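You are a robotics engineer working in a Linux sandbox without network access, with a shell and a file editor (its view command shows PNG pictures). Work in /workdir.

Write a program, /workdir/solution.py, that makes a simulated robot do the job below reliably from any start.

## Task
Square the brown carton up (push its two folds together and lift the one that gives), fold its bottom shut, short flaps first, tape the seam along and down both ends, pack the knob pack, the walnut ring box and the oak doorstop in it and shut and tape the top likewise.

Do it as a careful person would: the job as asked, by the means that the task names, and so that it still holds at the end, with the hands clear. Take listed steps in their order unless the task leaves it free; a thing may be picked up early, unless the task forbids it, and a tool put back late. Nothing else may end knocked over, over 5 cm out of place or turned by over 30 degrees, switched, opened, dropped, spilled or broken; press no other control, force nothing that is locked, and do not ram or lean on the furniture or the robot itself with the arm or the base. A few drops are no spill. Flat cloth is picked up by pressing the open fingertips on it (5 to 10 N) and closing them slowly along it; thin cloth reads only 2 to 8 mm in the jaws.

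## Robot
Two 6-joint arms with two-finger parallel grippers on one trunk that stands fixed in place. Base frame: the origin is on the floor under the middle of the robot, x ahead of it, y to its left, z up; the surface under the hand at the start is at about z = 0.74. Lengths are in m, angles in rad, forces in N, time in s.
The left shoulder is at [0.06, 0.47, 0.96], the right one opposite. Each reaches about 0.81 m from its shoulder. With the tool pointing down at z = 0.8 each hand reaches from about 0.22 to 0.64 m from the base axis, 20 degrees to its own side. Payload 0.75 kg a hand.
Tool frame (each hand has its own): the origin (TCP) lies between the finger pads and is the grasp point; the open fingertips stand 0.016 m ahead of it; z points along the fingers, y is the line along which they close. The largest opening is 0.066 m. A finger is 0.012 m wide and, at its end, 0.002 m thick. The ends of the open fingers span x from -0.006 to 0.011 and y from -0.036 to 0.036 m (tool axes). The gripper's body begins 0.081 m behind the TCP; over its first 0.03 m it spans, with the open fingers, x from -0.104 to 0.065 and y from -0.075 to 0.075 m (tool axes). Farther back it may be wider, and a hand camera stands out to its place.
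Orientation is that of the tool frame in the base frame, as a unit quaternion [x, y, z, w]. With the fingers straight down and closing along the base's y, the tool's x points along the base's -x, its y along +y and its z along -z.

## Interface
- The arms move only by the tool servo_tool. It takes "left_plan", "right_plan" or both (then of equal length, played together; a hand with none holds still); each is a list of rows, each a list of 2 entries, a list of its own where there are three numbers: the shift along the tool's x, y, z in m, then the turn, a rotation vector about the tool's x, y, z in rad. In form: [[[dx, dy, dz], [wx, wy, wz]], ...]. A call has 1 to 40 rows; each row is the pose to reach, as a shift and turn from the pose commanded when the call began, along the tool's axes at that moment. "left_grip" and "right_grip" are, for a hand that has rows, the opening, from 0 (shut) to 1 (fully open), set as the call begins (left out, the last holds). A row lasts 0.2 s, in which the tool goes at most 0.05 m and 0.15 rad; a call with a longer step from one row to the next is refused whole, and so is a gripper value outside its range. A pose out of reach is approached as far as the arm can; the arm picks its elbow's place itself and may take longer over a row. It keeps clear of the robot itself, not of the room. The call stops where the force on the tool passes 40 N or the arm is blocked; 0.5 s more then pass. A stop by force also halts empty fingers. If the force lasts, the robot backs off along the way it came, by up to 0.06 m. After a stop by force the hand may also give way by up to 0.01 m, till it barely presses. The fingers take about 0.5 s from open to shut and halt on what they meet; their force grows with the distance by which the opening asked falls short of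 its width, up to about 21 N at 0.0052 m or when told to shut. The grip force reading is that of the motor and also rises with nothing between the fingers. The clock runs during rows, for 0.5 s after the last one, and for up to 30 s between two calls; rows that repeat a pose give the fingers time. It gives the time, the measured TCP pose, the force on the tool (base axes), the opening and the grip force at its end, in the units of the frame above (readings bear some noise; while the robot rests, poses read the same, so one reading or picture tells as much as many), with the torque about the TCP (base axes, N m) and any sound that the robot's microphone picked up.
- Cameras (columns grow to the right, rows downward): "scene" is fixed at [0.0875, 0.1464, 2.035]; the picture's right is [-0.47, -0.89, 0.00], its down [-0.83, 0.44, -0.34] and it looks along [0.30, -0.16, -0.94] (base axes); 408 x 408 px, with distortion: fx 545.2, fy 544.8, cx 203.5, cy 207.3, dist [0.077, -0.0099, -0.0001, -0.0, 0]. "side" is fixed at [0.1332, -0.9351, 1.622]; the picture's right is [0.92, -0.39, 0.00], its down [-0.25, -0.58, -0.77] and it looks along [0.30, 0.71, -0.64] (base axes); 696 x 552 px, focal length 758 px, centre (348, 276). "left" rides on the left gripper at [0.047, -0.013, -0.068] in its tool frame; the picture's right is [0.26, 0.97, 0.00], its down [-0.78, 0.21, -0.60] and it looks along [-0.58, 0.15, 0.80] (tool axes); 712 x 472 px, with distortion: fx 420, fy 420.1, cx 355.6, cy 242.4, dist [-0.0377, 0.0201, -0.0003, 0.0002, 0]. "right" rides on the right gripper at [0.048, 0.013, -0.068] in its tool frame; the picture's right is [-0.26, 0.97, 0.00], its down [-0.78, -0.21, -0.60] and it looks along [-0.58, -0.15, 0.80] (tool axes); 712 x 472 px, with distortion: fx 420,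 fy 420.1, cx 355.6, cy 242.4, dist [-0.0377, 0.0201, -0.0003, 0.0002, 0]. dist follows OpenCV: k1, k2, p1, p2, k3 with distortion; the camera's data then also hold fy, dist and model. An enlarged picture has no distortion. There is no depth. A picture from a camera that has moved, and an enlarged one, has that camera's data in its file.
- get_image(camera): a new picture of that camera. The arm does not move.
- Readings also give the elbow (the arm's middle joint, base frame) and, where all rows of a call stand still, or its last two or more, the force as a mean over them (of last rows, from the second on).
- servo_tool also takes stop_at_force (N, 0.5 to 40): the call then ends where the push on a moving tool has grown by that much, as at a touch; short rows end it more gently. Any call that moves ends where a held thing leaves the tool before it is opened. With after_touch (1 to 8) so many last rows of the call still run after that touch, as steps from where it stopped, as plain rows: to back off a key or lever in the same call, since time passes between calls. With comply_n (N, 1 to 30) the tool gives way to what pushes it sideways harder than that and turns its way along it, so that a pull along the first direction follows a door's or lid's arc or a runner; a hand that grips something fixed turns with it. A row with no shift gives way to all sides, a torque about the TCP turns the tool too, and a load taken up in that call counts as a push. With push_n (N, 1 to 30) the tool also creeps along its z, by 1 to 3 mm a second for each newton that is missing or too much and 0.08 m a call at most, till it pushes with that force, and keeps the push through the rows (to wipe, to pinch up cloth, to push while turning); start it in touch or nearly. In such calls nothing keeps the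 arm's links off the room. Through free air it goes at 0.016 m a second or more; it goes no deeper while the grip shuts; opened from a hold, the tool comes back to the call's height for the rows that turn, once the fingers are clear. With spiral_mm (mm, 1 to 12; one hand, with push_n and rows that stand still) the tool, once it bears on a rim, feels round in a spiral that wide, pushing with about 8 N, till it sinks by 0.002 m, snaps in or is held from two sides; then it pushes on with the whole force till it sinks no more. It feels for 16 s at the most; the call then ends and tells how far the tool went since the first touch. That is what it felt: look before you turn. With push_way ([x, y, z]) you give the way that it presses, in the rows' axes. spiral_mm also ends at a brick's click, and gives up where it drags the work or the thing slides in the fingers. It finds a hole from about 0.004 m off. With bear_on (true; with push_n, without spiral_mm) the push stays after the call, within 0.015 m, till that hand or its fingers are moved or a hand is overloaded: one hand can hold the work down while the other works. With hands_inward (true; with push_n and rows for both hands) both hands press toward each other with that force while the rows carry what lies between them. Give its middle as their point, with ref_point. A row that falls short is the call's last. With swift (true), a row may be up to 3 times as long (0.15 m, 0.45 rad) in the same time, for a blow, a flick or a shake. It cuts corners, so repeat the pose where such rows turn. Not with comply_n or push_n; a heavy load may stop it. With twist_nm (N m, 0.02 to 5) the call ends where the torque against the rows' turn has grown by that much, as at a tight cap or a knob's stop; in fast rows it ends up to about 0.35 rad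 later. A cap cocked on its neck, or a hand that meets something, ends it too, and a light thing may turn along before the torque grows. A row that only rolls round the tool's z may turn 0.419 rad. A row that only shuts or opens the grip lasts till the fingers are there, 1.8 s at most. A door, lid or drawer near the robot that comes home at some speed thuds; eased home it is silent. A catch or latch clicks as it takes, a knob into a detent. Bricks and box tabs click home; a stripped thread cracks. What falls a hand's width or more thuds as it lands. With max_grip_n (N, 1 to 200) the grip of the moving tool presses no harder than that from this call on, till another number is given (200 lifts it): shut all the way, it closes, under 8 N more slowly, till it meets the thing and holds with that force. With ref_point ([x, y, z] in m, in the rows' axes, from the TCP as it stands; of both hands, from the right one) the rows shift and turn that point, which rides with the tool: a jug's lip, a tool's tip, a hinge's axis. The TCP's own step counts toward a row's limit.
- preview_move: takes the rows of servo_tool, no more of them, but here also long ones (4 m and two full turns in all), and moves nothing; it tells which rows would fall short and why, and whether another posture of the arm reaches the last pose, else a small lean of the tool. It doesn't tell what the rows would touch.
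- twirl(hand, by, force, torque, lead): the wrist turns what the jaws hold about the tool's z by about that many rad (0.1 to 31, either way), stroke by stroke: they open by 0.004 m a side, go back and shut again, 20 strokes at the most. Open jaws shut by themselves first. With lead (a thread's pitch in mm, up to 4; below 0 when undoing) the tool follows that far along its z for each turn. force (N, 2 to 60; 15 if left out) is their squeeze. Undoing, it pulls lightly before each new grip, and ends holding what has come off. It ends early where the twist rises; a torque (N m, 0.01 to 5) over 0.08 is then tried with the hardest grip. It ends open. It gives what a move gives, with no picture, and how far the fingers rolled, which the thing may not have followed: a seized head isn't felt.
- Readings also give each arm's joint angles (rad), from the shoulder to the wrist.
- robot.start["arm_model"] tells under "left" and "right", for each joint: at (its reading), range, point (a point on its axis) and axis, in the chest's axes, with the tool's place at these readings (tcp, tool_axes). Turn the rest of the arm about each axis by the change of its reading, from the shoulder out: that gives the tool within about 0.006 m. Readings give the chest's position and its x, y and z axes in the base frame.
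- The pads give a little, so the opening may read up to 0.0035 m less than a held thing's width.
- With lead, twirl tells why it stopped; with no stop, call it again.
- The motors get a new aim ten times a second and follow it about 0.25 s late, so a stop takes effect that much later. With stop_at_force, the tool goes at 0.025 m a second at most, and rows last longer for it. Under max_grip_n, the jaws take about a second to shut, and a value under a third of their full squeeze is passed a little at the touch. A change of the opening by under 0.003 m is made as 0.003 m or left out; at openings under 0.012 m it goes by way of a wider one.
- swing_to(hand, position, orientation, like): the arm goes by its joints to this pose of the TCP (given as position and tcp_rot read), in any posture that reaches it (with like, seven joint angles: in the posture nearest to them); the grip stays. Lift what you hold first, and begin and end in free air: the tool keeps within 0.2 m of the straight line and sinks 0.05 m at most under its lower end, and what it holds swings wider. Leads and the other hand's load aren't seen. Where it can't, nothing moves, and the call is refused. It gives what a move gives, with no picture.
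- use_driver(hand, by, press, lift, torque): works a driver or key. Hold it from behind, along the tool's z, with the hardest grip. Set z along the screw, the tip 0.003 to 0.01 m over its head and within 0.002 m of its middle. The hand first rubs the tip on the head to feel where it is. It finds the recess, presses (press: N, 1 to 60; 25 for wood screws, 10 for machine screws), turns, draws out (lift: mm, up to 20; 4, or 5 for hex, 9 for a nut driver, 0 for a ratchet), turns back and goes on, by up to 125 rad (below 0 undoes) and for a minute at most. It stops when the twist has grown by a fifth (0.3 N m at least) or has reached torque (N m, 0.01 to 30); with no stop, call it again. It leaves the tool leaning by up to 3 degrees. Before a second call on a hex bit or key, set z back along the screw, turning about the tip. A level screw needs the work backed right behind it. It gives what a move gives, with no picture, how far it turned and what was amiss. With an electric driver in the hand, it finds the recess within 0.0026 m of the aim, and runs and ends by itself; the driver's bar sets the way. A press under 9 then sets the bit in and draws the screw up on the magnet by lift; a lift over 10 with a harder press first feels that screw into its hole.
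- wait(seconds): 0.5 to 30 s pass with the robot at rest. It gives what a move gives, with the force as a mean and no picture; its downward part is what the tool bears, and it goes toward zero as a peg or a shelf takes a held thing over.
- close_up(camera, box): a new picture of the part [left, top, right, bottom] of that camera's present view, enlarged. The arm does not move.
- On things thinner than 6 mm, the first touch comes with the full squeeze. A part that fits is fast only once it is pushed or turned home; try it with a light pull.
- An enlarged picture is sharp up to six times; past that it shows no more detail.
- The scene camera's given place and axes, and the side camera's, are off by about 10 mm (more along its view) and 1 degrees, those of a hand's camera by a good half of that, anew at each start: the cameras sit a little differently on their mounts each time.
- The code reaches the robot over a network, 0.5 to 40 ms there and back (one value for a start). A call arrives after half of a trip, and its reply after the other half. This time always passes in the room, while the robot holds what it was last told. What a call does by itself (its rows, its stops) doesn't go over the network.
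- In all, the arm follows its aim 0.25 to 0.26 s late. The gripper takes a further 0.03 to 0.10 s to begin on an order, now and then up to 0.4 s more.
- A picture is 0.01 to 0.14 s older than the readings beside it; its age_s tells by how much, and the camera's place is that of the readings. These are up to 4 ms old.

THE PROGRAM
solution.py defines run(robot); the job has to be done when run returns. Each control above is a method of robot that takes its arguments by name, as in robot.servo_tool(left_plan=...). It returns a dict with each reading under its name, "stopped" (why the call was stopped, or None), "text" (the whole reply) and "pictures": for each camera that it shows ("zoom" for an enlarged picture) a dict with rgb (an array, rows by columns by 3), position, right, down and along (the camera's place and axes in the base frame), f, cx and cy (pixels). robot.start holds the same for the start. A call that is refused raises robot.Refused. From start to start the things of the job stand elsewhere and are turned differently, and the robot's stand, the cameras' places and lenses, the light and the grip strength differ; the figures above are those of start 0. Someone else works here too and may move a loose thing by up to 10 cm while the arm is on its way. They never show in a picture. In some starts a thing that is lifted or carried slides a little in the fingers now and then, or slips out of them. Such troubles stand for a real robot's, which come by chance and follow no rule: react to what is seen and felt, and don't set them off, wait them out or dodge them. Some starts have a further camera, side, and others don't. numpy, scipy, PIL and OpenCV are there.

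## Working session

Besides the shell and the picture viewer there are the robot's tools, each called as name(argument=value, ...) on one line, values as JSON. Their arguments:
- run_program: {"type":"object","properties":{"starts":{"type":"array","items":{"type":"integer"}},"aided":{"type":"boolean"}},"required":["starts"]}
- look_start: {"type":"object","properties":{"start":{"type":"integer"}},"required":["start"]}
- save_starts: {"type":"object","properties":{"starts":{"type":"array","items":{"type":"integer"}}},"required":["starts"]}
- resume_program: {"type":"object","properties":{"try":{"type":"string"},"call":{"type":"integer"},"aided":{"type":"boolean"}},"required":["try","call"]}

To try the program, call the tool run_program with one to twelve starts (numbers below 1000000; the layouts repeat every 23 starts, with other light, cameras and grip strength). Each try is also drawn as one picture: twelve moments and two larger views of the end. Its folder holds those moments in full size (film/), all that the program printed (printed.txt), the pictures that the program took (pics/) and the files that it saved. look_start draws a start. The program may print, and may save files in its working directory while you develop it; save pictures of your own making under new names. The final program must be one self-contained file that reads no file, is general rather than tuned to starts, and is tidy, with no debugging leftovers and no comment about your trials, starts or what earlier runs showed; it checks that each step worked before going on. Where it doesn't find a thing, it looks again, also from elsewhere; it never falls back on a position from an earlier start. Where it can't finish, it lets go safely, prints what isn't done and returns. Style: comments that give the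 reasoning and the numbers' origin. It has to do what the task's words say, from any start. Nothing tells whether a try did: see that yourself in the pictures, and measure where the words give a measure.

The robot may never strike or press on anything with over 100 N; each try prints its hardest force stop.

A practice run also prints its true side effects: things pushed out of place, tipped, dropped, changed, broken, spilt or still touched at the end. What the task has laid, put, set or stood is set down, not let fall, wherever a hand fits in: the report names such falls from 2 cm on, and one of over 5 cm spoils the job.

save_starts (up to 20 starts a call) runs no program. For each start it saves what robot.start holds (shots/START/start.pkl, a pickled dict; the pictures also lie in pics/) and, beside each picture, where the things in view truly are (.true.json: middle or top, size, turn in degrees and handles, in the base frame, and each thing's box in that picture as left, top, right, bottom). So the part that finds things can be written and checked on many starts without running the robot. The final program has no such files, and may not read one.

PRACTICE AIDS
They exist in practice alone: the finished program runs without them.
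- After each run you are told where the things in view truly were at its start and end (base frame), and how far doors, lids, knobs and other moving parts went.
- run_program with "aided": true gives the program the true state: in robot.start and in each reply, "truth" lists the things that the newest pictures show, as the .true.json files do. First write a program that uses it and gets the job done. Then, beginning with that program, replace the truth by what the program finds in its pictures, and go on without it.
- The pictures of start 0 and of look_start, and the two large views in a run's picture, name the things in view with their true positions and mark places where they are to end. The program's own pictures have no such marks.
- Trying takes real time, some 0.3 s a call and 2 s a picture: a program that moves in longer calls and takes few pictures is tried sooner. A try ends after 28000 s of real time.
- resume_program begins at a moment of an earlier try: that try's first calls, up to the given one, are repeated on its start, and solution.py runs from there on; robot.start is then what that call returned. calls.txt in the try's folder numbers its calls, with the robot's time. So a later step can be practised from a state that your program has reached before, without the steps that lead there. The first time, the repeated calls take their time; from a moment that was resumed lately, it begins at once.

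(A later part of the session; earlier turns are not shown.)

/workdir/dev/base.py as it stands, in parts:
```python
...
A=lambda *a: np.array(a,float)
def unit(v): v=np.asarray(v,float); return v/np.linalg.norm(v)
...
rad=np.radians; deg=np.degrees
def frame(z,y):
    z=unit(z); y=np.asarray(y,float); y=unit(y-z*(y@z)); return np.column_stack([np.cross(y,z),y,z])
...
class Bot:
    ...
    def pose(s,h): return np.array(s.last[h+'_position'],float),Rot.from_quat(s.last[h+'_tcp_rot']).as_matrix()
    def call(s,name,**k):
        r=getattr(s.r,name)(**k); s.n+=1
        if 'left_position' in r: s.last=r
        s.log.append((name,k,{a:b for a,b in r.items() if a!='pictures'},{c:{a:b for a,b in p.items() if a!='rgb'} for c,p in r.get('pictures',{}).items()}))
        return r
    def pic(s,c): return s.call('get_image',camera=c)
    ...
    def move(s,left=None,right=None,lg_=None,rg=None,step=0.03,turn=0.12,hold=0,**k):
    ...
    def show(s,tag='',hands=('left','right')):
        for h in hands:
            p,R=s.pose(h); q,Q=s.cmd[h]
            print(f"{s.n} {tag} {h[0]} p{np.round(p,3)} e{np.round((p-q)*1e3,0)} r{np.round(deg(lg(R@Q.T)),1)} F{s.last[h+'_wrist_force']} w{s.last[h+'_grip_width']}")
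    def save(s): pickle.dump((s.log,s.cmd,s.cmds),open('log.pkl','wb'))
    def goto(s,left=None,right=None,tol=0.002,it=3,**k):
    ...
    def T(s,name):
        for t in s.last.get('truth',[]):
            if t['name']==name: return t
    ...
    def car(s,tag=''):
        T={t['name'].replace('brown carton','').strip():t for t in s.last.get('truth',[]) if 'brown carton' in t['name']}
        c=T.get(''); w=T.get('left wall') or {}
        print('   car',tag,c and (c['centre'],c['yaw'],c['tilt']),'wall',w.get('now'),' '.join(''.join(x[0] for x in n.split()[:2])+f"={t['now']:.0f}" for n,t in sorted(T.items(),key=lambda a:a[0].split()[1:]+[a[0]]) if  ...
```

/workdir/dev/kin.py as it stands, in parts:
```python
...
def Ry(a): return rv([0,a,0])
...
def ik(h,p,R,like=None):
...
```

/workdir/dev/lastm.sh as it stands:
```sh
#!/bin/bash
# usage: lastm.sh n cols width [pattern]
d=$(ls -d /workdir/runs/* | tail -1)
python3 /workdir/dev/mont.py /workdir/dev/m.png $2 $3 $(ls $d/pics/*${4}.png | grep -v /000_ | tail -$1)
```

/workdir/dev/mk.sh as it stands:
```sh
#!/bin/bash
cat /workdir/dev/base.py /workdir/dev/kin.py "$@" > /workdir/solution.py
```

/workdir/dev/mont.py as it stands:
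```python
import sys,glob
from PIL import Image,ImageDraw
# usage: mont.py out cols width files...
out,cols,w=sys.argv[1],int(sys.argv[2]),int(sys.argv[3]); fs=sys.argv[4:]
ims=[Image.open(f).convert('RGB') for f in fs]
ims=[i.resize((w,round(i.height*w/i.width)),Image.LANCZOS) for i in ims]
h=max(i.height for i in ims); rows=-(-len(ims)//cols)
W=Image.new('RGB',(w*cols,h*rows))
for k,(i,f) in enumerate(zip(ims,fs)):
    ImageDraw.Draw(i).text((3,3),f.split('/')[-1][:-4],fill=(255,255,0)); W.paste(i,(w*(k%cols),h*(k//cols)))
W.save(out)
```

resume_program(try="019_start13", call=15, aided=true)

```text
start 13: the program ran to its end; ended at 20 s after 5 calls; force stops 0; side effects: parcel is still touched; parcel right is still touched; parcel back is still touched; parcel left is still touched; picture: runs/020_start13/film.png
truly, at the start (base frame, m): brown carton middle [0.39, -0.09, 0.742], turned -90.0 degrees; knob pack middle [0.55, 0.005, 0.756], turned 97.0 degrees; brown carton inside top [0.348, -0.09, 0.808], turned -90.0 degrees; walnut ring box middle [0.393, 0.183, 0.759], turned 20.0 degrees; oak doorstop middle [0.466, 0.117, 0.757], turned 88.0 degrees; brown carton front bottom flap middle [0.309, -0.09, 0.742], turned to 0.0 degrees (shut 90.0, open 0.0); brown carton left bottom flap middle [0.313, -0.06, 0.748], turned to 0.0 degrees (shut 90.0, open 0.0); brown carton back bottom flap middle [0.309, -0.22, 0.75], turned to 0.0 degrees (shut 90.0, open 0.0); brown carton left wall middle [0.39, -0.06, 0.748], turned to 2.0 degrees (shut 90.0, open 0.0); brown carton back wall middle [0.39, -0.22, 0.75], turned to 178.0 degrees (shut 90.0, open 0.0); brown carton left top flap middle [0.467, -0.06, 0.748], turned to 0.0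 degrees (shut 90.0, open 0.0); brown carton front top flap middle [0.471, -0.09, 0.742], turned to 0.0 degrees (shut 90.0, open 0.0); brown carton back top flap middle [0.471, -0.22, 0.75], turned to 0.0 degrees (shut 90.0, open 0.0); red tape gun middle [0.434, -0.461, 0.769], turned 10.0 degrees; carton leaflet middle [0.719, -0.155, 0.873], turned -90.0 degrees
truly, at the end (base frame, m): brown carton middle [0.392, -0.081, 0.742], turned -91.0 degrees; knob pack middle [0.55, 0.005, 0.756], turned 97.0 degrees; brown carton inside top [0.35, -0.08, 0.808], turned -91.0 degrees; walnut ring box middle [0.393, 0.183, 0.759], turned 20.0 degrees; oak doorstop middle [0.466, 0.117, 0.757], turned 88.0 degrees; brown carton left wall middle [0.393, -0.049, 0.763], turned to 15.3 degrees (shut 90.0, open 0.0); brown carton right wall middle [0.388, -0.24, 0.759], turned to 15.3 degrees (shut 90.0, open 0.0); brown carton left top flap middle [0.47, -0.05, 0.763], turned to 0.0 degrees (shut 90.0, open 0.0); brown carton right top flap middle [0.466, -0.241, 0.759], turned to -0.0 degrees (shut 90.0, open 0.0); brown carton back wall middle [0.389, -0.207, 0.78], turned to 164.7 degrees (shut 90.0, open 0.0); brown carton left bottom flap middle [0.315, -0.047, 0.763], turned to 0.0 degrees (shut 90.0, open 0.0); brown carton right bottom flap middle [0.311, -0.238, 0.759], turned to -0.0 degrees (shut 90.0, open 0.0); brown carton back top flap middle [0.47, -0.208, 0.78], turned to 0.0 degrees (shut 90.0, open 0.0); brown carton front top flap middle [0.473, -0.083, 0.742], turned to 0.0 degrees (shut 90.0, open 0.0); brown carton front bottom flap middle [0.31, -0.08, 0.742], turned to 0.0 degrees (shut 90.0, open 0.0); brown carton back bottom flap middle [0.308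, -0.205, 0.78], turned to 0.0 degrees (shut 90.0, open 0.0)
truly, parts that move: brown carton front bottom flap turns from 90 (shut) to 0 (open) degrees: 0 at the start, 0 to 0 on the way, 0 at the end; brown carton left bottom flap turns from 90 (shut) to 0 (open) degrees: 0 at the start, 0 to 0 on the way, 0 at the end; brown carton back bottom flap turns from 90 (shut) to 0 (open) degrees: 0 at the start, 0 to 0 on the way, 0 at the end; brown carton left wall turns from 90 (shut) to 0 (open) degrees: 2 at the start, 2 to 15.3 on the way, 15.3 at the end; brown carton back wall turns from 90 (shut) to 0 (open) degrees: 178 at the start, 164.7 to 178 on the way, 164.7 at the end; brown carton left top flap turns from 90 (shut) to 0 (open) degrees: 0 at the start, 0 to 0 on the way, 0 at the end; brown carton front top flap turns from 90 (shut) to 0 (open) degrees: 0 at the start, 0 to 0 on the way, 0 at the end; brown carton back top flap turns from 90 (shut) to 0 (open) degrees: 0 at the start, 0 to 0 on the way, 0 at the end
16 0 l p[0.4   0.018 0.758] e[22. 19. 10.] r[ 0.5 -0.2  2.1] F[-8.4, 20.3, 15.9] w0.0
16 0 r p[ 0.394 -0.316  0.759] e[  5. -25.  -7.] r[-0.5  0.6 -3.1] F[-1.5, -16.1, -1.4] w0.0
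17 sq l p[0.4   0.018 0.758] e[23. 20.  9.] r[ 0.5 -0.2  2.1] F[-7.5, 19.4, 15.9] w0.0
17 sq r p[ 0.397 -0.315  0.768] e[  9. -28.  -8.] r[-0.8  0.6 -3.9] F[-0.5, -16.9, -3.6] w0.0
   car  ([0.391, -0.081, 0.742], -91.0, 0) wall 5.7 bb=0 fb=0 lb=0 bt=0 ft=0 lt=0
18 sq l p[0.4   0.018 0.758] e[24. 21.  8.] r[ 0.6 -0.1  2.2] F[-7.5, 20.7, 15.7] w0.0
18 sq r p[ 0.398 -0.314  0.778] e[ 10. -30.  -8.] r[-0.9  0.5 -4.1] F[-2.4, -17.7, -1.4] w0.0
   car  ([0.392, -0.081, 0.742], -91.0, 0) wall 10.4 bb=0 fb=0 lb=0 bt=0 ft=0 lt=0
19 sq l p[0.4   0.018 0.758] e[25. 22.  7.] r[ 0.8 -0.   2.4] F[-5.5, 19.7, 12.6] w0.0
19 sq r p[ 0.4   -0.311  0.789] e[ 11. -32.  -7.] r[-0.8  0.2 -4.4] F[-2.3, -19.0, -0.6] w0.0
   car  ([0.392, -0.081, 0.742], -91.0, 0) wall 15.3 bb=0 fb=0 lb=0 bt=0 ft=0 lt=0
```

```bash
cd /workdir
cat > dev/e13.py <<'EOF'
START=13
def run(robot):
    b=Bot(robot,('020_start13',20))
    L,R=b.cmd['left'][0],b.cmd['right'][0]
    p=b.pose('right')[0]; t0=rad(15.3); r=0.1265
    H=p-r*A(0,-np.cos(t0),np.sin(t0)); off=R-p
    for th in (25,35,45,55,65,75,85,92,98):
        k=max(0.35,1-(th-15)/60)
        q=H+r*A(0,-np.cos(rad(th)),np.sin(rad(th)))
        d=unit(A(0,0.19+0.13*np.cos(rad(th)),-0.13*np.sin(rad(th))))
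        q=q+d*0.032*k+A(-0.008*k,0,0.007)
        b.move(left=(L,None),right=(q,None),step=0.008,hold=1); b.show(f'{th}',['right']); b.car()
    b.pic('side')
    b.move(left=(b.pose('left')[0]+A(0,0.015,0.02),None),right=(b.pose('right')[0]+A(0,-0.04,0.03),None),hold=3); b.car()
    b.call('wait',seconds=10); b.car()
    b.pic('side'); b.pic('scene')
    b.save()
EOF
dev/mk.sh dev/e13.py
```

```text
(no output)
```

resume_program(try="020_start13", call=20, aided=true)

```text
start 13: the program ran to its end; ended at 44 s after 14 calls; force stops 0; side effects: none; picture: runs/021_start13/film.png
truly, at the start (base frame, m): brown carton middle [0.39, -0.09, 0.742], turned -90.0 degrees; knob pack middle [0.55, 0.005, 0.756], turned 97.0 degrees; brown carton inside top [0.348, -0.09, 0.808], turned -90.0 degrees; walnut ring box middle [0.393, 0.183, 0.759], turned 20.0 degrees; oak doorstop middle [0.466, 0.117, 0.757], turned 88.0 degrees; brown carton front bottom flap middle [0.309, -0.09, 0.742], turned to 0.0 degrees (shut 90.0, open 0.0); brown carton left bottom flap middle [0.313, -0.06, 0.748], turned to 0.0 degrees (shut 90.0, open 0.0); brown carton back bottom flap middle [0.309, -0.22, 0.75], turned to 0.0 degrees (shut 90.0, open 0.0); brown carton left wall middle [0.39, -0.06, 0.748], turned to 2.0 degrees (shut 90.0, open 0.0); brown carton back wall middle [0.39, -0.22, 0.75], turned to 178.0 degrees (shut 90.0, open 0.0); brown carton left top flap middle [0.467, -0.06, 0.748], turned to 0.0 degrees (shut 90.0, open 0.0); brown carton front top flap middle [0.471, -0.09, 0.742], turned to 0.0 degrees (shut 90.0, open 0.0); brown carton back top flap middle [0.471, -0.22, 0.75], turned to 0.0 degrees (shut 90.0, open 0.0);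 red tape gun middle [0.434, -0.461, 0.769], turned 10.0 degrees; carton leaflet middle [0.719, -0.155, 0.873], turned -90.0 degrees
truly, at the end (base frame, m): brown carton middle [0.39, -0.082, 0.742], turned -89.0 degrees; knob pack middle [0.55, 0.005, 0.756], turned 97.0 degrees; brown carton inside top [0.348, -0.083, 0.808], turned -89.0 degrees; walnut ring box middle [0.393, 0.183, 0.759], turned 20.0 degrees; oak doorstop middle [0.466, 0.117, 0.757], turned 88.0 degrees; brown carton left wall middle [0.389, -0.034, 0.789], turned to 42.1 degrees (shut 90.0, open 0.0); brown carton left top flap middle [0.467, -0.033, 0.789], turned to 0.0 degrees (shut 90.0, open 0.0); brown carton back wall middle [0.392, -0.178, 0.833], turned to 137.9 degrees (shut 90.0, open 0.0); brown carton left bottom flap middle [0.312, -0.035, 0.789], turned to 0.0 degrees (shut 90.0, open 0.0); brown carton back top flap middle [0.473, -0.177, 0.833], turned to 0.0 degrees (shut 90.0, open 0.0); brown carton front top flap middle [0.472, -0.081, 0.742], turned to 1.2 degrees (shut 90.0, open 0.0); brown carton back bottom flap middle [0.311, -0.18, 0.833], turned to 0.0 degrees (shut 90.0, open 0.0); brown carton front bottom flap middle [0.309, -0.083, 0.742], turned to 0.1 degrees (shut 90.0, open 0.0); brown carton right bottom flap middle [0.315, -0.228, 0.786], turned to -0.0 degrees (shut 90.0, open 0.0); red tape gun middle [0.434, -0.461, 0.769], turned 10.0 degrees; carton leaflet middle [0.719, -0.155, 0.873], turned -90.0 degrees
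truly, parts that move: brown carton front bottom flap turns from 90 (shut) to 0 (open) degrees: 0 at the start, 0 to 0.1 on the way, 0.1 at the end; brown carton left bottom flap turns from 90 (shut) to 0 (open) degrees: 0 at the start, 0 to 0 on the way, 0 at the end; brown carton back bottom flap turns from 90 (shut) to 0 (open) degrees: 0 at the start, 0 to 0 on the way, 0 at the end; brown carton left wall turns from 90 (shut) to 0 (open) degrees: 2 at the start, 2 to 92 on the way, 42.1 at the end; brown carton back wall turns from 90 (shut) to 0 (open) degrees: 178 at the start, 88 to 178 on the way, 137.9 at the end; brown carton left top flap turns from 90 (shut) to 0 (open) degrees: 0 at the start, 0 to 0 on the way, 0 at the end; brown carton front top flap turns from 90 (shut) to 0 (open) degrees: 0 at the start, 0 to 1.2 on the way, 1.2 at the end; brown carton back top flap turns from 90 (shut) to 0 (open) degrees: 0 at the start, 0 to 0 on the way, 0 at the end
21 25 r p[ 0.405 -0.306  0.807] e[ 12. -28.  -5.] r[-0.5  0.1 -4. ] F[-1.4, -16.4, 0.4] w0.0
   car  ([0.392, -0.082, 0.742], -91.0, 0) wall 23.6 bb=0 fb=0 lb=0 rb=-0 bt=0 ft=0 lt=0 rt=-0
22 35 r p[ 0.404 -0.295  0.828] e[ 10. -23.  -2.] r[-0.1  0.1 -3.2] F[-2.4, -14.6, 3.7] w0.0
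   car  ([0.392, -0.082, 0.742], -91.0, 0) wall 34.0 bb=0 fb=0 lb=0 rb=-0 bt=0 ft=0 lt=0 rt=-0
23 45 r p[ 0.404 -0.281  0.846] e[  8. -17.  -1.] r[ 0.3  0.  -2.5] F[-2.0, -10.6, 3.9] w0.0
   car  ([0.392, -0.083, 0.742], -91.0, 0) wall 44.8 bb=0 fb=0 lb=0 rb=-0 bt=0 ft=0 lt=0 rt=-0
24 55 r p[ 0.404 -0.264  0.861] e[  6. -12.  -1.] r[ 0.4  0.2 -2. ] F[-1.3, -7.5, 2.1] w0.0
   car  ([0.392, -0.083, 0.742], -91.0, 0) wall 55.2 bb=0 fb=0 lb=0 rb=-0 bt=0 ft=0 lt=0 rt=-0
25 65 r p[ 0.405 -0.243  0.874] e[  8. -10.   2.] r[ 0.7 -0.2 -1.7] F[-1.7, -6.6, 5.3] w0.0
   car  ([0.392, -0.084, 0.742], -91.0, 0) wall 66.4 bb=0 fb=0 lb=0 rb=-0 bt=0 ft=0 lt=0 rt=-0
26 75 r p[ 0.404 -0.221  0.883] e[ 7. -8.  4.] r[ 0.8 -0.3 -1.5] F[-0.9, -4.7, 4.6] w0.0
   car  ([0.392, -0.085, 0.743], -91.0, 1) wall 77.4 bb=0 fb=0 lb=0 rb=-0 bt=0 ft=0 lt=0 rt=-0
27 85 r p[ 0.404 -0.202  0.887] e[  7. -11.   4.] r[ 0.5 -0.3 -1.3] F[-3.4, -8.2, 4.8] w0.0
   car  ([0.391, -0.09, 0.742], -91.0, 0) wall 87.3 bb=0 fb=0 lb=0 rb=-0 bt=0 ft=0 lt=0 rt=-0
28 92 r p[ 0.41  -0.198  0.888] e[ 13. -22.   5.] r[ 0.2 -0.3 -2.2] F[-5.9, -16.0, 8.7] w0.0
   car  ([0.394, -0.094, 0.742], -90.0, 0) wall 90.9 bb=0 fb=0 lb=0 rb=-0 bt=0 ft=0 lt=0 rt=-0
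29 98 r p[ 0.419 -0.196  0.888] e[ 22. -33.   7.] r[ 0.  -0.9 -3.6] F[-7.0, -22.6, 14.0] w0.0
   car  ([0.398, -0.096, 0.743], -88.0, 1) wall 92.0 bb=0 fb=0 lb=0 rb=-0 bt=0 ft=1 lt=0 rt=-0
   car  ([0.39, -0.082, 0.742], -89.0, 0) wall 42.1 bb=0 fb=0 lb=0 rb=-0 bt=0 ft=1 lt=0 rt=-0
   car  ([0.39, -0.082, 0.742], -89.0, 0) wall 42.1 bb=0 fb=0 lb=0 rb=-0 bt=0 ft=1 lt=0 rt=-0
```

```bash
cd /workdir; dev/lastm.sh 3 2 640
```

```text
(no output)
```

View /workdir/dev/m.png

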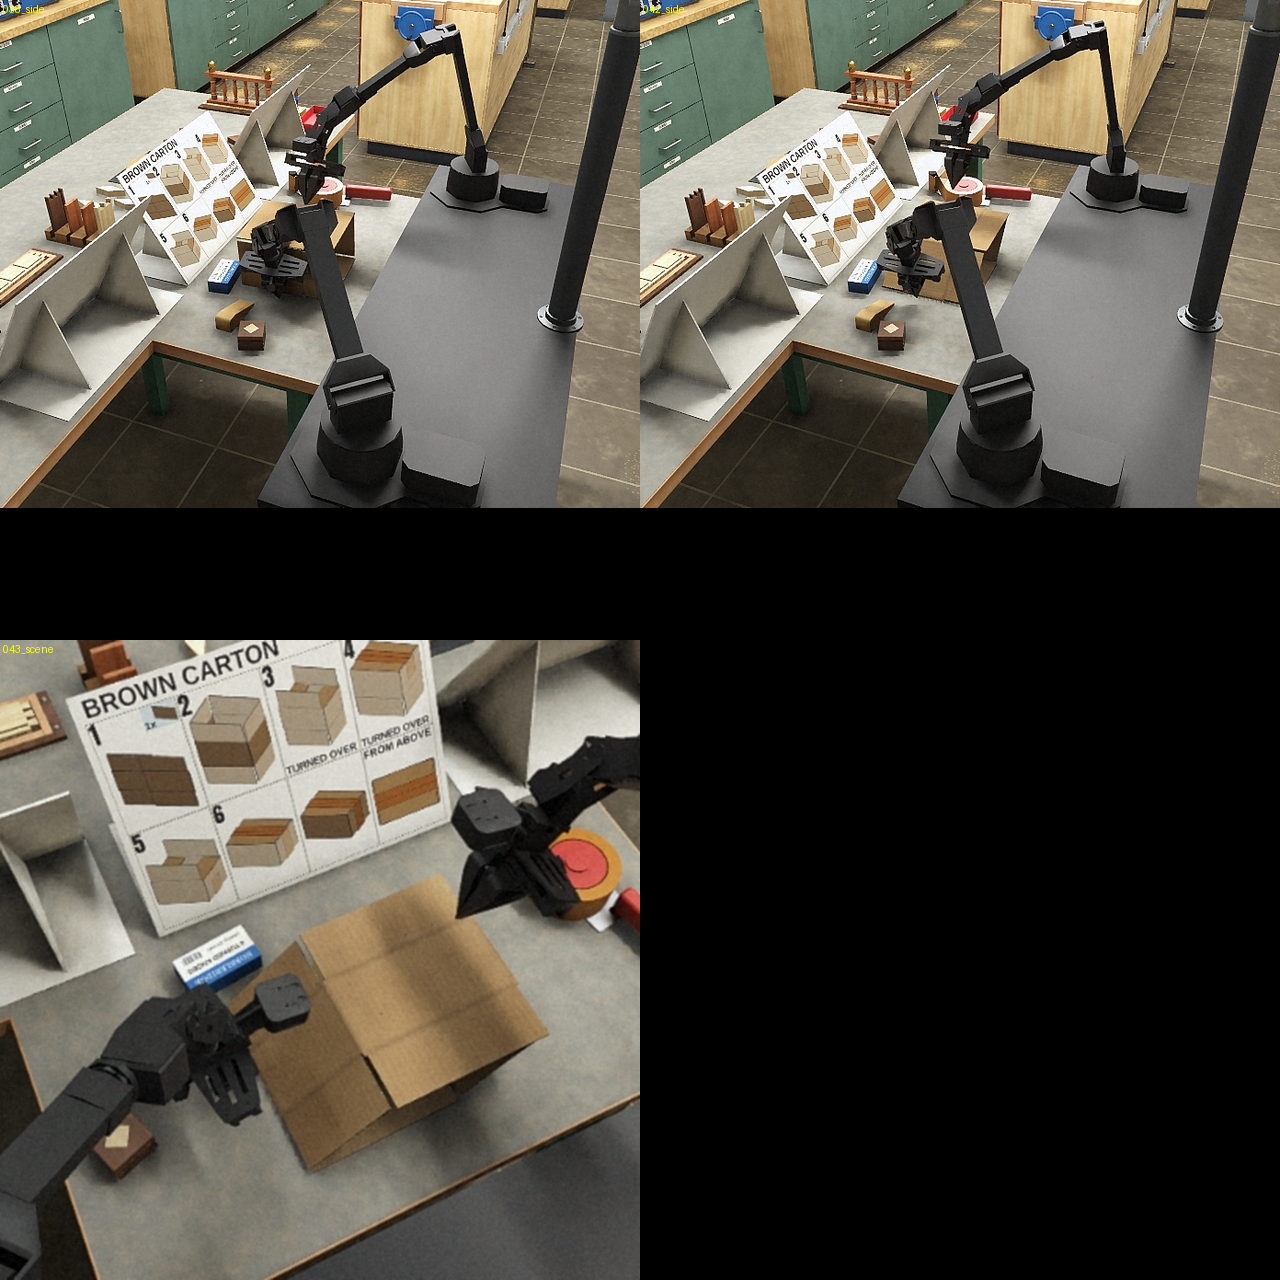

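```bash
cd /workdir; cat > dev/e14.py <<'EOF'
START=13
def run(robot):
    b=Bot(robot,('021_start13',24))
    b.pic('side')
    pl,RL=b.cmd['left']; t=rad(52); R2=frame([0,-np.sin(t),-np.cos(t)],[1,0,0])
    tipL=pl+RL[:,2]*0.016+A(0.012,0.012,0.008)
    b.move(left=(tipL-R2[:,2]*0.016,R2),turn=0.08,hold=1); b.show('lean'); b.car()
    p=b.pose('right')[0]; t0=rad(b.T('brown carton left wall')['now']); r=0.1265
    H=p-r*A(0,-np.cos(t0),np.sin(t0))
    for th in (70,85,95,105,115):
        q=H+r*A(0,-np.cos(rad(th)),np.sin(rad(th)))
        d=unit(A(0,0.19+0.13*np.cos(rad(th)),-0.13*np.sin(rad(th))))
        q=q+d*0.011+A(-0.004,0,0.004)
        b.move(right=(q,None),step=0.008,hold=1); b.show(f'{th}',['right']); b.car()
    b.pic('side')
    for th in (100,85,70,55,40):
        q=H+r*A(0,-np.cos(rad(th)),np.sin(rad(th)))+A(0,-0.01,0.0)
        b.move(right=(q,None),step=0.008,hold=1); b.car(th)
    b.call('wait',seconds=10); b.car()
    b.save()
EOF
dev/mk.sh dev/e14.py
```

```text
(no output)
```

resume_program(try="021_start13", call=24, aided=true)

```text
start 13: the program ran to its end; ended at 55 s after 14 calls; force stops 0; side effects: none; picture: runs/022_start13/film.png
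truly, at the start (base frame, m): brown carton middle [0.39, -0.09, 0.742], turned -90.0 degrees; knob pack middle [0.55, 0.005, 0.756], turned 97.0 degrees; brown carton inside top [0.348, -0.09, 0.808], turned -90.0 degrees; walnut ring box middle [0.393, 0.183, 0.759], turned 20.0 degrees; oak doorstop middle [0.466, 0.117, 0.757], turned 88.0 degrees; brown carton front bottom flap middle [0.309, -0.09, 0.742], turned to 0.0 degrees (shut 90.0, open 0.0); brown carton left bottom flap middle [0.313, -0.06, 0.748], turned to 0.0 degrees (shut 90.0, open 0.0); brown carton back bottom flap middle [0.309, -0.22, 0.75], turned to 0.0 degrees (shut 90.0, open 0.0); brown carton left wall middle [0.39, -0.06, 0.748], turned to 2.0 degrees (shut 90.0, open 0.0); brown carton back wall middle [0.39, -0.22, 0.75], turned to 178.0 degrees (shut 90.0, open 0.0); brown carton left top flap middle [0.467, -0.06, 0.748], turned to 0.0 degrees (shut 90.0, open 0.0); brown carton front top flap middle [0.471, -0.09, 0.742], turned to 0.0 degrees (shut 90.0, open 0.0); brown carton back top flap middle [0.471, -0.22, 0.75], turned to 0.0 degrees (shut 90.0, open 0.0); red tape gun middle [0.434, -0.461, 0.769], turned 10.0 degrees; carton leaflet middle [0.719, -0.155, 0.873], turned -90.0 degrees
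truly, at the end (base frame, m): brown carton middle [0.388, -0.098, 0.742], turned -89.0 degrees; knob pack middle [0.55, 0.005, 0.756], turned 97.0 degrees; walnut ring box middle [0.393, 0.183, 0.759], turned 20.0 degrees; oak doorstop middle [0.466, 0.117, 0.757], turned 88.0 degrees; brown carton left wall middle [0.386, -0.029, 0.804], turned to 65.4 degrees (shut 90.0, open 0.0); brown carton right wall middle [0.391, -0.222, 0.802], turned to 65.4 degrees (shut 90.0, open 0.0); brown carton left top flap middle [0.463, -0.027, 0.804], turned to 0.0 degrees (shut 90.0, open 0.0); brown carton left bottom flap middle [0.308, -0.031, 0.804], turned to 0.0 degrees (shut 90.0, open 0.0); brown carton right top flap middle [0.468, -0.22, 0.802], turned to -0.0 degrees (shut 90.0, open 0.0); brown carton right bottom flap middle [0.313, -0.224, 0.802], turned to -0.0 degrees (shut 90.0, open 0.0); brown carton front top flap middle [0.469, -0.096, 0.742], turned to 0.0 degrees (shut 90.0, open 0.0); brown carton front bottom flap middle [0.306, -0.101, 0.742], turned to 0.0 degrees (shut 90.0, open 0.0); brown carton back wall middle [0.389, -0.152, 0.864], turned to 114.6 degrees (shut 90.0, open 0.0); brown carton back top flap middle [0.47, -0.15, 0.864], turned to 0.0 degrees (shut 90.0, open 0.0); red tape gun middle [0.434, -0.461, 0.769], turned 10.0 degrees; brown carton back bottom flap middle [0.308, -0.154, 0.864], turned to 0.0 degrees (shut 90.0, open 0.0)
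truly, parts that move: brown carton front bottom flap turns from 90 (shut) to 0 (open) degrees: 0 at the start, 0 to 0 on the way, 0 at the end; brown carton left bottom flap turns from 90 (shut) to 0 (open) degrees: 0 at the start, 0 to 0 on the way, 0 at the end; brown carton back bottom flap turns from 90 (shut) to 0 (open) degrees: 0 at the start, 0 to 0 on the way, 0 at the end; brown carton left wall turns from 90 (shut) to 0 (open) degrees: 2 at the start, 2 to 122.1 on the way, 65.4 at the end; brown carton back wall turns from 90 (shut) to 0 (open) degrees: 178 at the start, 57.9 to 178 on the way, 114.6 at the end; brown carton left top flap turns from 90 (shut) to 0 (open) degrees: 0 at the start, 0 to 0 on the way, 0 at the end; brown carton front top flap turns from 90 (shut) to 0 (open) degrees: 0 at the start, 0 to 0 on the way, 0 at the end; brown carton back top flap turns from 90 (shut) to 0 (open) degrees: 0 at the start, 0 to 0 on the way, 0 at the end
26 lean l p[0.401 0.022 0.756] e[14.  7.  2.] r[ 0.4 -0.6  1.6] F[1.9, 5.4, 2.1] w0.0
26 lean r p[ 0.405 -0.263  0.865] e[  8. -11.   3.] r[ 0.6 -0.3 -1.9] F[-1.0, -7.9, 4.8] w0.0
   car  ([0.392, -0.088, 0.745], -91.0, 2) wall 59.4 bb=0 fb=0 lb=0 rb=-0 bt=0 ft=0 lt=0 rt=-0
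27 70 r p[ 0.408 -0.242  0.877] e[  7. -10.   3.] r[ 0.7 -0.3 -1.7] F[-2.1, -6.5, 6.1] w0.0
   car  ([0.392, -0.088, 0.745], -90.0, 2) wall 70.5 bb=0 fb=0 lb=0 rb=-0 bt=0 ft=0 lt=0 rt=-0
28 85 r p[ 0.407 -0.205  0.887] e[ 6. -5.  7.] r[ 0.9 -0.4 -1.1] F[-3.0, -4.9, 5.0] w0.0
   car  ([0.391, -0.089, 0.746], -91.0, 2) wall 88.1 bb=0 fb=0 lb=0 rb=-0 bt=0 ft=0 lt=0 rt=-0
29 95 r p[ 0.406 -0.182  0.887] e[ 5. -4.  7.] r[ 1.  -0.6 -0.9] F[-2.6, -2.8, 5.2] w0.0
   car  ([0.39, -0.09, 0.746], -91.0, 3) wall 99.1 bb=0 fb=0 lb=0 rb=-0 bt=0 ft=0 lt=0 rt=-0
30 105 r p[ 0.405 -0.159  0.883] e[ 4. -2.  7.] r[ 1.1 -0.4 -0.6] F[-2.4, -2.5, 4.4] w0.0
   car  ([0.388, -0.092, 0.746], -92.0, 3) wall 110.2 bb=0 fb=0 lb=0 rb=-0 bt=0 ft=0 lt=0 rt=-0
31 115 r p[ 0.402 -0.138  0.872] e[ 1. -1.  5.] r[ 0.8  0.  -0.1] F[-2.5, -3.6, 3.3] w0.0
   car  ([0.385, -0.096, 0.746], -91.0, 2) wall 122.1 bb=0 fb=0 lb=0 rb=-0 bt=0 ft=0 lt=0 rt=-0
   car 100 ([0.387, -0.1, 0.742], -89.0, 0) wall 101.6 bb=0 fb=0 lb=0 rb=-0 bt=0 ft=0 lt=0 rt=-0
   car 85 ([0.388, -0.099, 0.742], -89.0, 0) wall 86.0 bb=0 fb=0 lb=0 rb=-0 bt=0 ft=0 lt=0 rt=-0
   car 70 ([0.388, -0.098, 0.742], -89.0, 0) wall 71.2 bb=0 fb=0 lb=0 rb=-0 bt=0 ft=0 lt=0 rt=-0
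   car 55 ([0.388, -0.098, 0.742], -89.0, 0) wall 65.4 bb=0 fb=0 lb=0 rb=-0 bt=0 ft=0 lt=0 rt=-0
   car 40 ([0.388, -0.098, 0.742], -89.0, 0) wall 65.4 fb=0 lb=0 rb=-0 bt=0 ft=0 lt=0 rt=-0
   car  ([0.388, -0.098, 0.742], -89.0, 0) wall 65.4 fb=0 lb=0 rb=-0 bt=0 ft=0 lt=0 rt=-0
```

```bash
cd /workdir
cat > dev/e15.py <<'EOF'
START=13
def run(robot):
    b=Bot(robot,('022_start13',32))
    b.pic('side')
    b.move(left=(b.pose('left')[0]+A(0,0.08,0.08),None)); b.car()
    b.move(left=(A(0.35,0.2,1.0),None)); b.car()
    p=b.pose('right')[0]; t0=rad(b.T('brown carton left wall')['now']); r=0.1265
    H=p-r*A(0,-np.cos(t0),np.sin(t0))
    for top in (140,155):
        for th in range(125,top+1,15):
            q=H+r*A(0,-np.cos(rad(th)),np.sin(rad(th)))+A(0,0,-0.005)
            b.move(right=(q,None),step=0.008,hold=1); b.show(f'{th}',['right']); b.car()
        b.move(right=[(H+r*A(0,-np.cos(rad(th)),np.sin(rad(th)))+A(0,-0.004*(top-th)/30,0),None) for th in range(top,64,-5)],step=0.008,hold=2); b.car('rel')
        if top==140: b.move(right=[(H+r*A(0,-np.cos(rad(th)),np.sin(rad(th)))+A(0,0,-0.003),None) for th in range(70,120,5)],step=0.008); b.car('again')
    b.pic('side')
    b.save()
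EOF
dev/mk.sh dev/e15.py
```

```text
(no output)
```

resume_program(try="022_start13", call=32, aided=true)

```text
start 13: the program ran to its end; ended at 66 s after 12 calls; force stops 0; side effects: none; picture: runs/023_start13/film.png
truly, at the start (base frame, m): brown carton middle [0.39, -0.09, 0.742], turned -90.0 degrees; knob pack middle [0.55, 0.005, 0.756], turned 97.0 degrees; brown carton inside top [0.348, -0.09, 0.808], turned -90.0 degrees; walnut ring box middle [0.393, 0.183, 0.759], turned 20.0 degrees; oak doorstop middle [0.466, 0.117, 0.757], turned 88.0 degrees; brown carton front bottom flap middle [0.309, -0.09, 0.742], turned to 0.0 degrees (shut 90.0, open 0.0); brown carton left bottom flap middle [0.313, -0.06, 0.748], turned to 0.0 degrees (shut 90.0, open 0.0); brown carton back bottom flap middle [0.309, -0.22, 0.75], turned to 0.0 degrees (shut 90.0, open 0.0); brown carton left wall middle [0.39, -0.06, 0.748], turned to 2.0 degrees (shut 90.0, open 0.0); brown carton back wall middle [0.39, -0.22, 0.75], turned to 178.0 degrees (shut 90.0, open 0.0); brown carton left top flap middle [0.467, -0.06, 0.748], turned to 0.0 degrees (shut 90.0, open 0.0); brown carton front top flap middle [0.471, -0.09, 0.742], turned to 0.0 degrees (shut 90.0, open 0.0); brown carton back top flap middle [0.471, -0.22, 0.75], turned to 0.0 degrees (shut 90.0, open 0.0); red tape gun middle [0.434, -0.461, 0.769], turned 10.0 degrees; carton leaflet middle [0.719, -0.155, 0.873], turned -90.0 degrees
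truly, at the end (base frame, m): brown carton middle [0.38, 0.014, 0.742], turned -92.0 degrees; knob pack middle [0.55, 0.005, 0.756], turned 97.0 degrees; brown carton inside top [0.337, 0.015, 0.809], turned -92.0 degrees; walnut ring box middle [0.393, 0.183, 0.759], turned 20.0 degrees; oak doorstop middle [0.468, 0.158, 0.757], turned 88.0 degrees; brown carton right wall middle [0.377, -0.09, 0.808], turned to 84.2 degrees (shut 90.0, open 0.0); brown carton right top flap middle [0.454, -0.092, 0.808], turned to -0.0 degrees (shut 90.0, open 0.0); brown carton left wall middle [0.382, 0.104, 0.809], turned to 84.2 degrees (shut 90.0, open 0.0); brown carton right bottom flap middle [0.299, -0.088, 0.808], turned to -0.0 degrees (shut 90.0, open 0.0); brown carton left bottom flap middle [0.305, 0.106, 0.809], turned to 0.0 degrees (shut 90.0, open 0.0); red tape gun middle [0.434, -0.461, 0.769], turned 10.0 degrees; brown carton back wall middle [0.379, 0.0, 0.875], turned to 95.8 degrees (shut 90.0, open 0.0); brown carton back bottom flap middle [0.298, 0.002, 0.875], turned to 0.0 degrees (shut 90.0, open 0.0); brown carton left top flap middle [0.459, 0.102, 0.809], turned to 0.2 degrees (shut 90.0, open 0.0); brown carton back top flap middle [0.46, -0.002, 0.875], turned to 0.0 degrees (shut 90.0, open 0.0); brown carton front top flap middle [0.461, 0.011, 0.742], turned to 0.1 degrees (shut 90.0, open 0.0)
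truly, parts that move: brown carton front bottom flap turns from 90 (shut) to 0 (open) degrees: 0 at the start, 0 to 0.2 on the way, 0.2 at the end; brown carton left bottom flap turns from 90 (shut) to 0 (open) degrees: 0 at the start, 0 to 0 on the way, 0 at the end; brown carton back bottom flap turns from 90 (shut) to 0 (open) degrees: 0 at the start, 0 to 0 on the way, 0 at the end; brown carton left wall turns from 90 (shut) to 0 (open) degrees: 2 at the start, 2 to 135 on the way, 84.2 at the end; brown carton back wall turns from 90 (shut) to 0 (open) degrees: 178 at the start, 45 to 178 on the way, 95.8 at the end; brown carton left top flap turns from 90 (shut) to 0 (open) degrees: 0 at the start, 0 to 0.2 on the way, 0.2 at the end; brown carton front top flap turns from 90 (shut) to 0 (open) degrees: 0 at the start, 0 to 0.1 on the way, 0.1 at the end; brown carton back top flap turns from 90 (shut) to 0 (open) degrees: 0 at the start, 0 to 0 on the way, 0 at the end
   car  ([0.384, -0.099, 0.742], -90.0, 0) wall 120.9 bb=0 fb=0 lb=0 rb=-0 bt=0 ft=0 lt=0 rt=-0
   car  ([0.384, -0.099, 0.742], -90.0, 0) wall 120.9 bb=0 fb=0 lb=0 rb=-0 bt=0 ft=0 lt=0 rt=-0
36 125 r p[ 0.402 -0.13   0.866] e[-0. -1.  4.] r[ 0.5 -0.   0.2] F[-4.6, -2.3, 3.1] w0.0
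   car  ([0.384, -0.099, 0.742], -90.0, 0) wall 125.1 bb=0 fb=0 lb=0 rb=-0 bt=0 ft=0 lt=0 rt=-0
37 140 r p[ 0.407 -0.108  0.848] e[ 4. -3.  9.] r[ 0.9 -0.3 -0.3] F[-4.0, -5.4, 7.8] w0.0
   car  ([0.388, -0.091, 0.742], -89.0, 0) wall 135.0 bb=0 fb=0 lb=0 rb=-0 bt=0 ft=0 lt=0 rt=-0
   car rel ([0.385, -0.082, 0.742], -89.0, 0) wall 84.9 bb=0 fb=0 lb=0 rb=-0 bt=0 ft=0 rt=-0
   car again ([0.386, -0.08, 0.742], -89.0, 0) wall 108.3 bb=0 fb=0 lb=0 rb=-0 bt=0 ft=0 lt=0 rt=-0
40 125 r p[ 0.401 -0.134  0.862] e[-1. -4.  1.] r[0.1 0.2 0.3] F[-4.6, -3.4, 1.6] w0.0
   car  ([0.388, -0.05, 0.742], -86.0, 0) wall 103.4 bb=0 fb=0 lb=0 rb=-0 bt=0 ft=0 lt=0 rt=-0
41 140 r p[ 0.402 -0.109  0.84 ] e[ 0. -4.  1.] r[0.1 0.2 0.1] F[-4.0, -3.5, 1.6] w0.0
   car  ([0.379, -0.015, 0.743], -91.0, 1) wall 100.6 bb=0 fb=0 lb=0 rb=-0 bt=0 ft=0 lt=0 rt=-0
42 155 r p[ 0.403 -0.091  0.813] e[ 1. -3.  2.] r[-0.   0.4 -0.2] F[-4.0, -4.2, 2.0] w0.0
   car  ([0.38, 0.013, 0.743], -92.0, 0) wall 95.8 bb=0 fb=0 lb=0 rb=-0 bt=0 ft=0 lt=0 rt=-0
   car rel ([0.38, 0.014, 0.742], -92.0, 0) wall 84.2 bb=0 lb=0 rb=-0 bt=0 ft=0 lt=0 rt=-0
```

```bash
cd /workdir
cat > dev/e16.py <<'EOF'
START=13
def run(robot):
    b=Bot(robot,('023_start13',38))
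    b.pic('side')
    C=A(0.385,-0.088,0.808); a=rad(38)
    def hands(C,phi,half):
        out={}
        for h,s in(('left',1),('right',-1)):
            d=A(np.sin(rad(40)),0,-np.cos(rad(40))); z=A(0,-s,0)*np.cos(a)+d*np.sin(a)
            x=unit(d-z*(d@z)); R=np.column_stack([x,np.cross(z,x),z]); Q=Ry(phi)
            tip=C+Q@A(-0.003,s*half,0.008)
            out[h]=(tip-Q@z*0.016,Q@R)
        return out
    H=hands(C+A(0,0,0.12),0,0.15); print([ik(h,*H[h]) for h in H])
    b.move(right=(b.cmd['right'][0]+A(0,-0.04,0.04),None))
    b.move(**H,lg_=1,rg=1)
    b.goto(**hands(C,0,0.12),it=1); b.show('pre'); b.pic('side')
    off={h:b.cmd[h][0]-hands(C,0,0.12)[h][0] for h in H}
    def mv(L,**k): return b.move(**{h:[(w[h][0]+off[h],w[h][1]) for w in L] for h in H},**k)
    mv([hands(C,0,0.082)],step=0.008,hold=1); b.show('sq'); b.car()
    mv([hands(C+A(0,0,0.05),0,0.082)],step=0.015,hold=1); b.show('up'); b.car()
    mv([hands(C+A(0,0,0.05+0.03*np.sin(min(p*2,90)*np.pi/180)),rad(p),0.082) for p in range(5,91,5)],hold=1); b.show('turned'); b.car(); b.pic('side')
    mv([hands(C+A(0,0,0.045),rad(90),0.082)],step=0.006,hold=1); b.show('down'); b.car()
    mv([hands(C+A(0,0,0.045),rad(90),0.13)],step=0.008,hold=1); b.show('off'); b.car()
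    b.pic('side')
    b.save()
EOF
dev/mk.sh dev/e16.py
```

```text
(no output)
```

resume_program(try="023_start13", call=38, aided=true)

```text
start 13: the program ran to its end; ended at 65 s after 13 calls; force stops 0; side effects: none; picture: runs/024_start13/film.png
truly, at the start (base frame, m): brown carton middle [0.39, -0.09, 0.742], turned -90.0 degrees; knob pack middle [0.55, 0.005, 0.756], turned 97.0 degrees; brown carton inside top [0.348, -0.09, 0.808], turned -90.0 degrees; walnut ring box middle [0.393, 0.183, 0.759], turned 20.0 degrees; oak doorstop middle [0.466, 0.117, 0.757], turned 88.0 degrees; brown carton front bottom flap middle [0.309, -0.09, 0.742], turned to 0.0 degrees (shut 90.0, open 0.0); brown carton left bottom flap middle [0.313, -0.06, 0.748], turned to 0.0 degrees (shut 90.0, open 0.0); brown carton back bottom flap middle [0.309, -0.22, 0.75], turned to 0.0 degrees (shut 90.0, open 0.0); brown carton left wall middle [0.39, -0.06, 0.748], turned to 2.0 degrees (shut 90.0, open 0.0); brown carton back wall middle [0.39, -0.22, 0.75], turned to 178.0 degrees (shut 90.0, open 0.0); brown carton left top flap middle [0.467, -0.06, 0.748], turned to 0.0 degrees (shut 90.0, open 0.0); brown carton front top flap middle [0.471, -0.09, 0.742], turned to 0.0 degrees (shut 90.0, open 0.0); brown carton back top flap middle [0.471, -0.22, 0.75], turned to 0.0 degrees (shut 90.0, open 0.0); red tape gun middle [0.434, -0.461, 0.769], turned 10.0 degrees; carton leaflet middle [0.719, -0.155, 0.873], turned -90.0 degrees
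truly, at the end (base frame, m): brown carton middle [0.385, -0.082, 0.742], turned -89.0 degrees; knob pack middle [0.55, 0.005, 0.756], turned 97.0 degrees; walnut ring box middle [0.393, 0.183, 0.759], turned 20.0 degrees; oak doorstop middle [0.466, 0.117, 0.757], turned 88.0 degrees; brown carton left wall middle [0.384, 0.009, 0.809], turned to 84.9 degrees (shut 90.0, open 0.0); brown carton right wall middle [0.387, -0.184, 0.808], turned to 84.9 degrees (shut 90.0, open 0.0); brown carton left top flap middle [0.461, 0.011, 0.809], turned to 0.0 degrees (shut 90.0, open 0.0); brown carton right top flap middle [0.465, -0.183, 0.808], turned to -0.0 degrees (shut 90.0, open 0.0); brown carton back wall middle [0.386, -0.093, 0.875], turned to 95.1 degrees (shut 90.0, open 0.0); brown carton back top flap middle [0.467, -0.092, 0.875], turned to 0.0 degrees (shut 90.0, open 0.0); brown carton right bottom flap middle [0.31, -0.186, 0.808], turned to -0.0 degrees (shut 90.0, open 0.0); brown carton left bottom flap middle [0.306, 0.008, 0.809], turned to 0.0 degrees (shut 90.0, open 0.0); brown carton back bottom flap middle [0.304, -0.095, 0.875], turned to 0.0 degrees (shut 90.0, open 0.0); red tape gun middle [0.434, -0.461, 0.769], turned 10.0 degrees; brown carton front top flap middle [0.467, -0.081, 0.742], turned to 0.1 degrees (shut 90.0, open 0.0); brown carton front bottom flap middle [0.304, -0.083, 0.742], turned to 0.0 degrees (shut 90.0, open 0.0)
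truly, parts that move: brown carton front bottom flap turns from 90 (shut) to 0 (open) degrees: 0 at the start, 0 to 0 on the way, 0 at the end; brown carton left bottom flap turns from 90 (shut) to 0 (open) degrees: 0 at the start, 0 to 0 on the way, 0 at the end; brown carton back bottom flap turns from 90 (shut) to 0 (open) degrees: 0 at the start, 0 to 0 on the way, 0 at the end; brown carton left wall turns from 90 (shut) to 0 (open) degrees: 2 at the start, 2 to 135 on the way, 84.9 at the end; brown carton back wall turns from 90 (shut) to 0 (open) degrees: 178 at the start, 45 to 178 on the way, 95.1 at the end; brown carton left top flap turns from 90 (shut) to 0 (open) degrees: 0 at the start, 0 to 0 on the way, 0 at the end; brown carton front top flap turns from 90 (shut) to 0 (open) degrees: 0 at the start, 0 to 0.1 on the way, 0.1 at the end; brown carton back top flap turns from 90 (shut) to 0 (open) degrees: 0 at the start, 0 to 0 on the way, 0 at the end
[array([ 0.7883,  0.1939,  2.1295, -0.8775, -0.3655, -0.1266]), array([ 0.2563, -0.0469,  2.4643, -1.3857, -0.7388,  0.0141])]
43 pre l p[0.375 0.082 0.939] e[ -1.  77. 237.] r[ 1.1  6.2 -0.4] F[-2.6, 3.2, 0.8] w0.0657
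43 pre r p[ 0.379 -0.252  0.943] e[  7. -62. 240.] r[-0.2  3.3 -1.1] F[1.7, 0.0, 0.6] w0.0657
45 sq l p[0.376 0.044 0.939] e[ -0.  77. 238.] r[ 1.   6.2 -0.6] F[-3.0, 4.0, 0.7] w0.0657
45 sq r p[ 0.375 -0.216  0.94 ] e[  3. -64. 236.] r[-0.6  3.5 -0.5] F[-2.8, -1.9, 0.7] w0.0657
   car  ([0.385, -0.082, 0.742], -89.0, 0) wall 84.9 bb=0 fb=0 lb=0 rb=-0 bt=0 ft=0 lt=0 rt=-0
46 up l p[0.378 0.04  0.977] e[  2.  73. 225.] r[ 2.   7.  -0.9] F[-1.2, -0.5, -2.5] w0.0657
46 up r p[ 0.378 -0.214  0.982] e[  6. -62. 229.] r[-0.9  4.5 -0.6] F[0.1, -1.3, -3.1] w0.0657
   car  ([0.385, -0.082, 0.742], -89.0, 0) wall 84.9 bb=0 fb=0 lb=0 rb=-0 bt=0 ft=0 lt=0 rt=-0
47 turned l p[0.406 0.039 1.009] e[  4.  72. 234.] r[ 1.3  6.  -1. ] F[-7.9, 3.6, -1.1] w0.0657
47 turned r p[ 0.403 -0.211  1.011] e[  6. -60. 234.] r[-0.8  3.8 -0.5] F[-5.0, -0.5, -0.3] w0.0657
   car  ([0.385, -0.082, 0.742], -89.0, 0) wall 84.9 bb=0 fb=0 lb=0 rb=-0 bt=0 ft=0 lt=0 rt=-0
49 down l p[0.406 0.039 0.979] e[  4.  72. 238.] r[ 1.2  5.8 -0.8] F[1.5, -0.5, 1.2] w0.0657
49 down r p[ 0.405 -0.21   0.981] e[  8. -59. 239.] r[-0.6  3.5 -0.7] F[1.0, 0.3, 1.6] w0.0657
   car  ([0.385, -0.082, 0.742], -89.0, 0) wall 84.9 bb=0 fb=0 lb=0 rb=-0 bt=0 ft=0 lt=0 rt=-0
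50 off l p[0.406 0.085 0.968] e[  4.  70. 228.] r[ 1.4  7.2 -1. ] F[6.4, -3.7, -1.1] w0.0657
50 off r p[ 0.405 -0.258  0.972] e[  9. -58. 230.] r[-0.7  4.5 -0.9] F[5.9, 0.7, -1.8] w0.0657
   car  ([0.385, -0.082, 0.742], -89.0, 0) wall 84.9 bb=0 fb=0 lb=0 rb=-0 bt=0 ft=0 lt=0 rt=-0
```

```bash
cd /workdir; dev/lastm.sh 3 3 520
```

```text
(no output)
```

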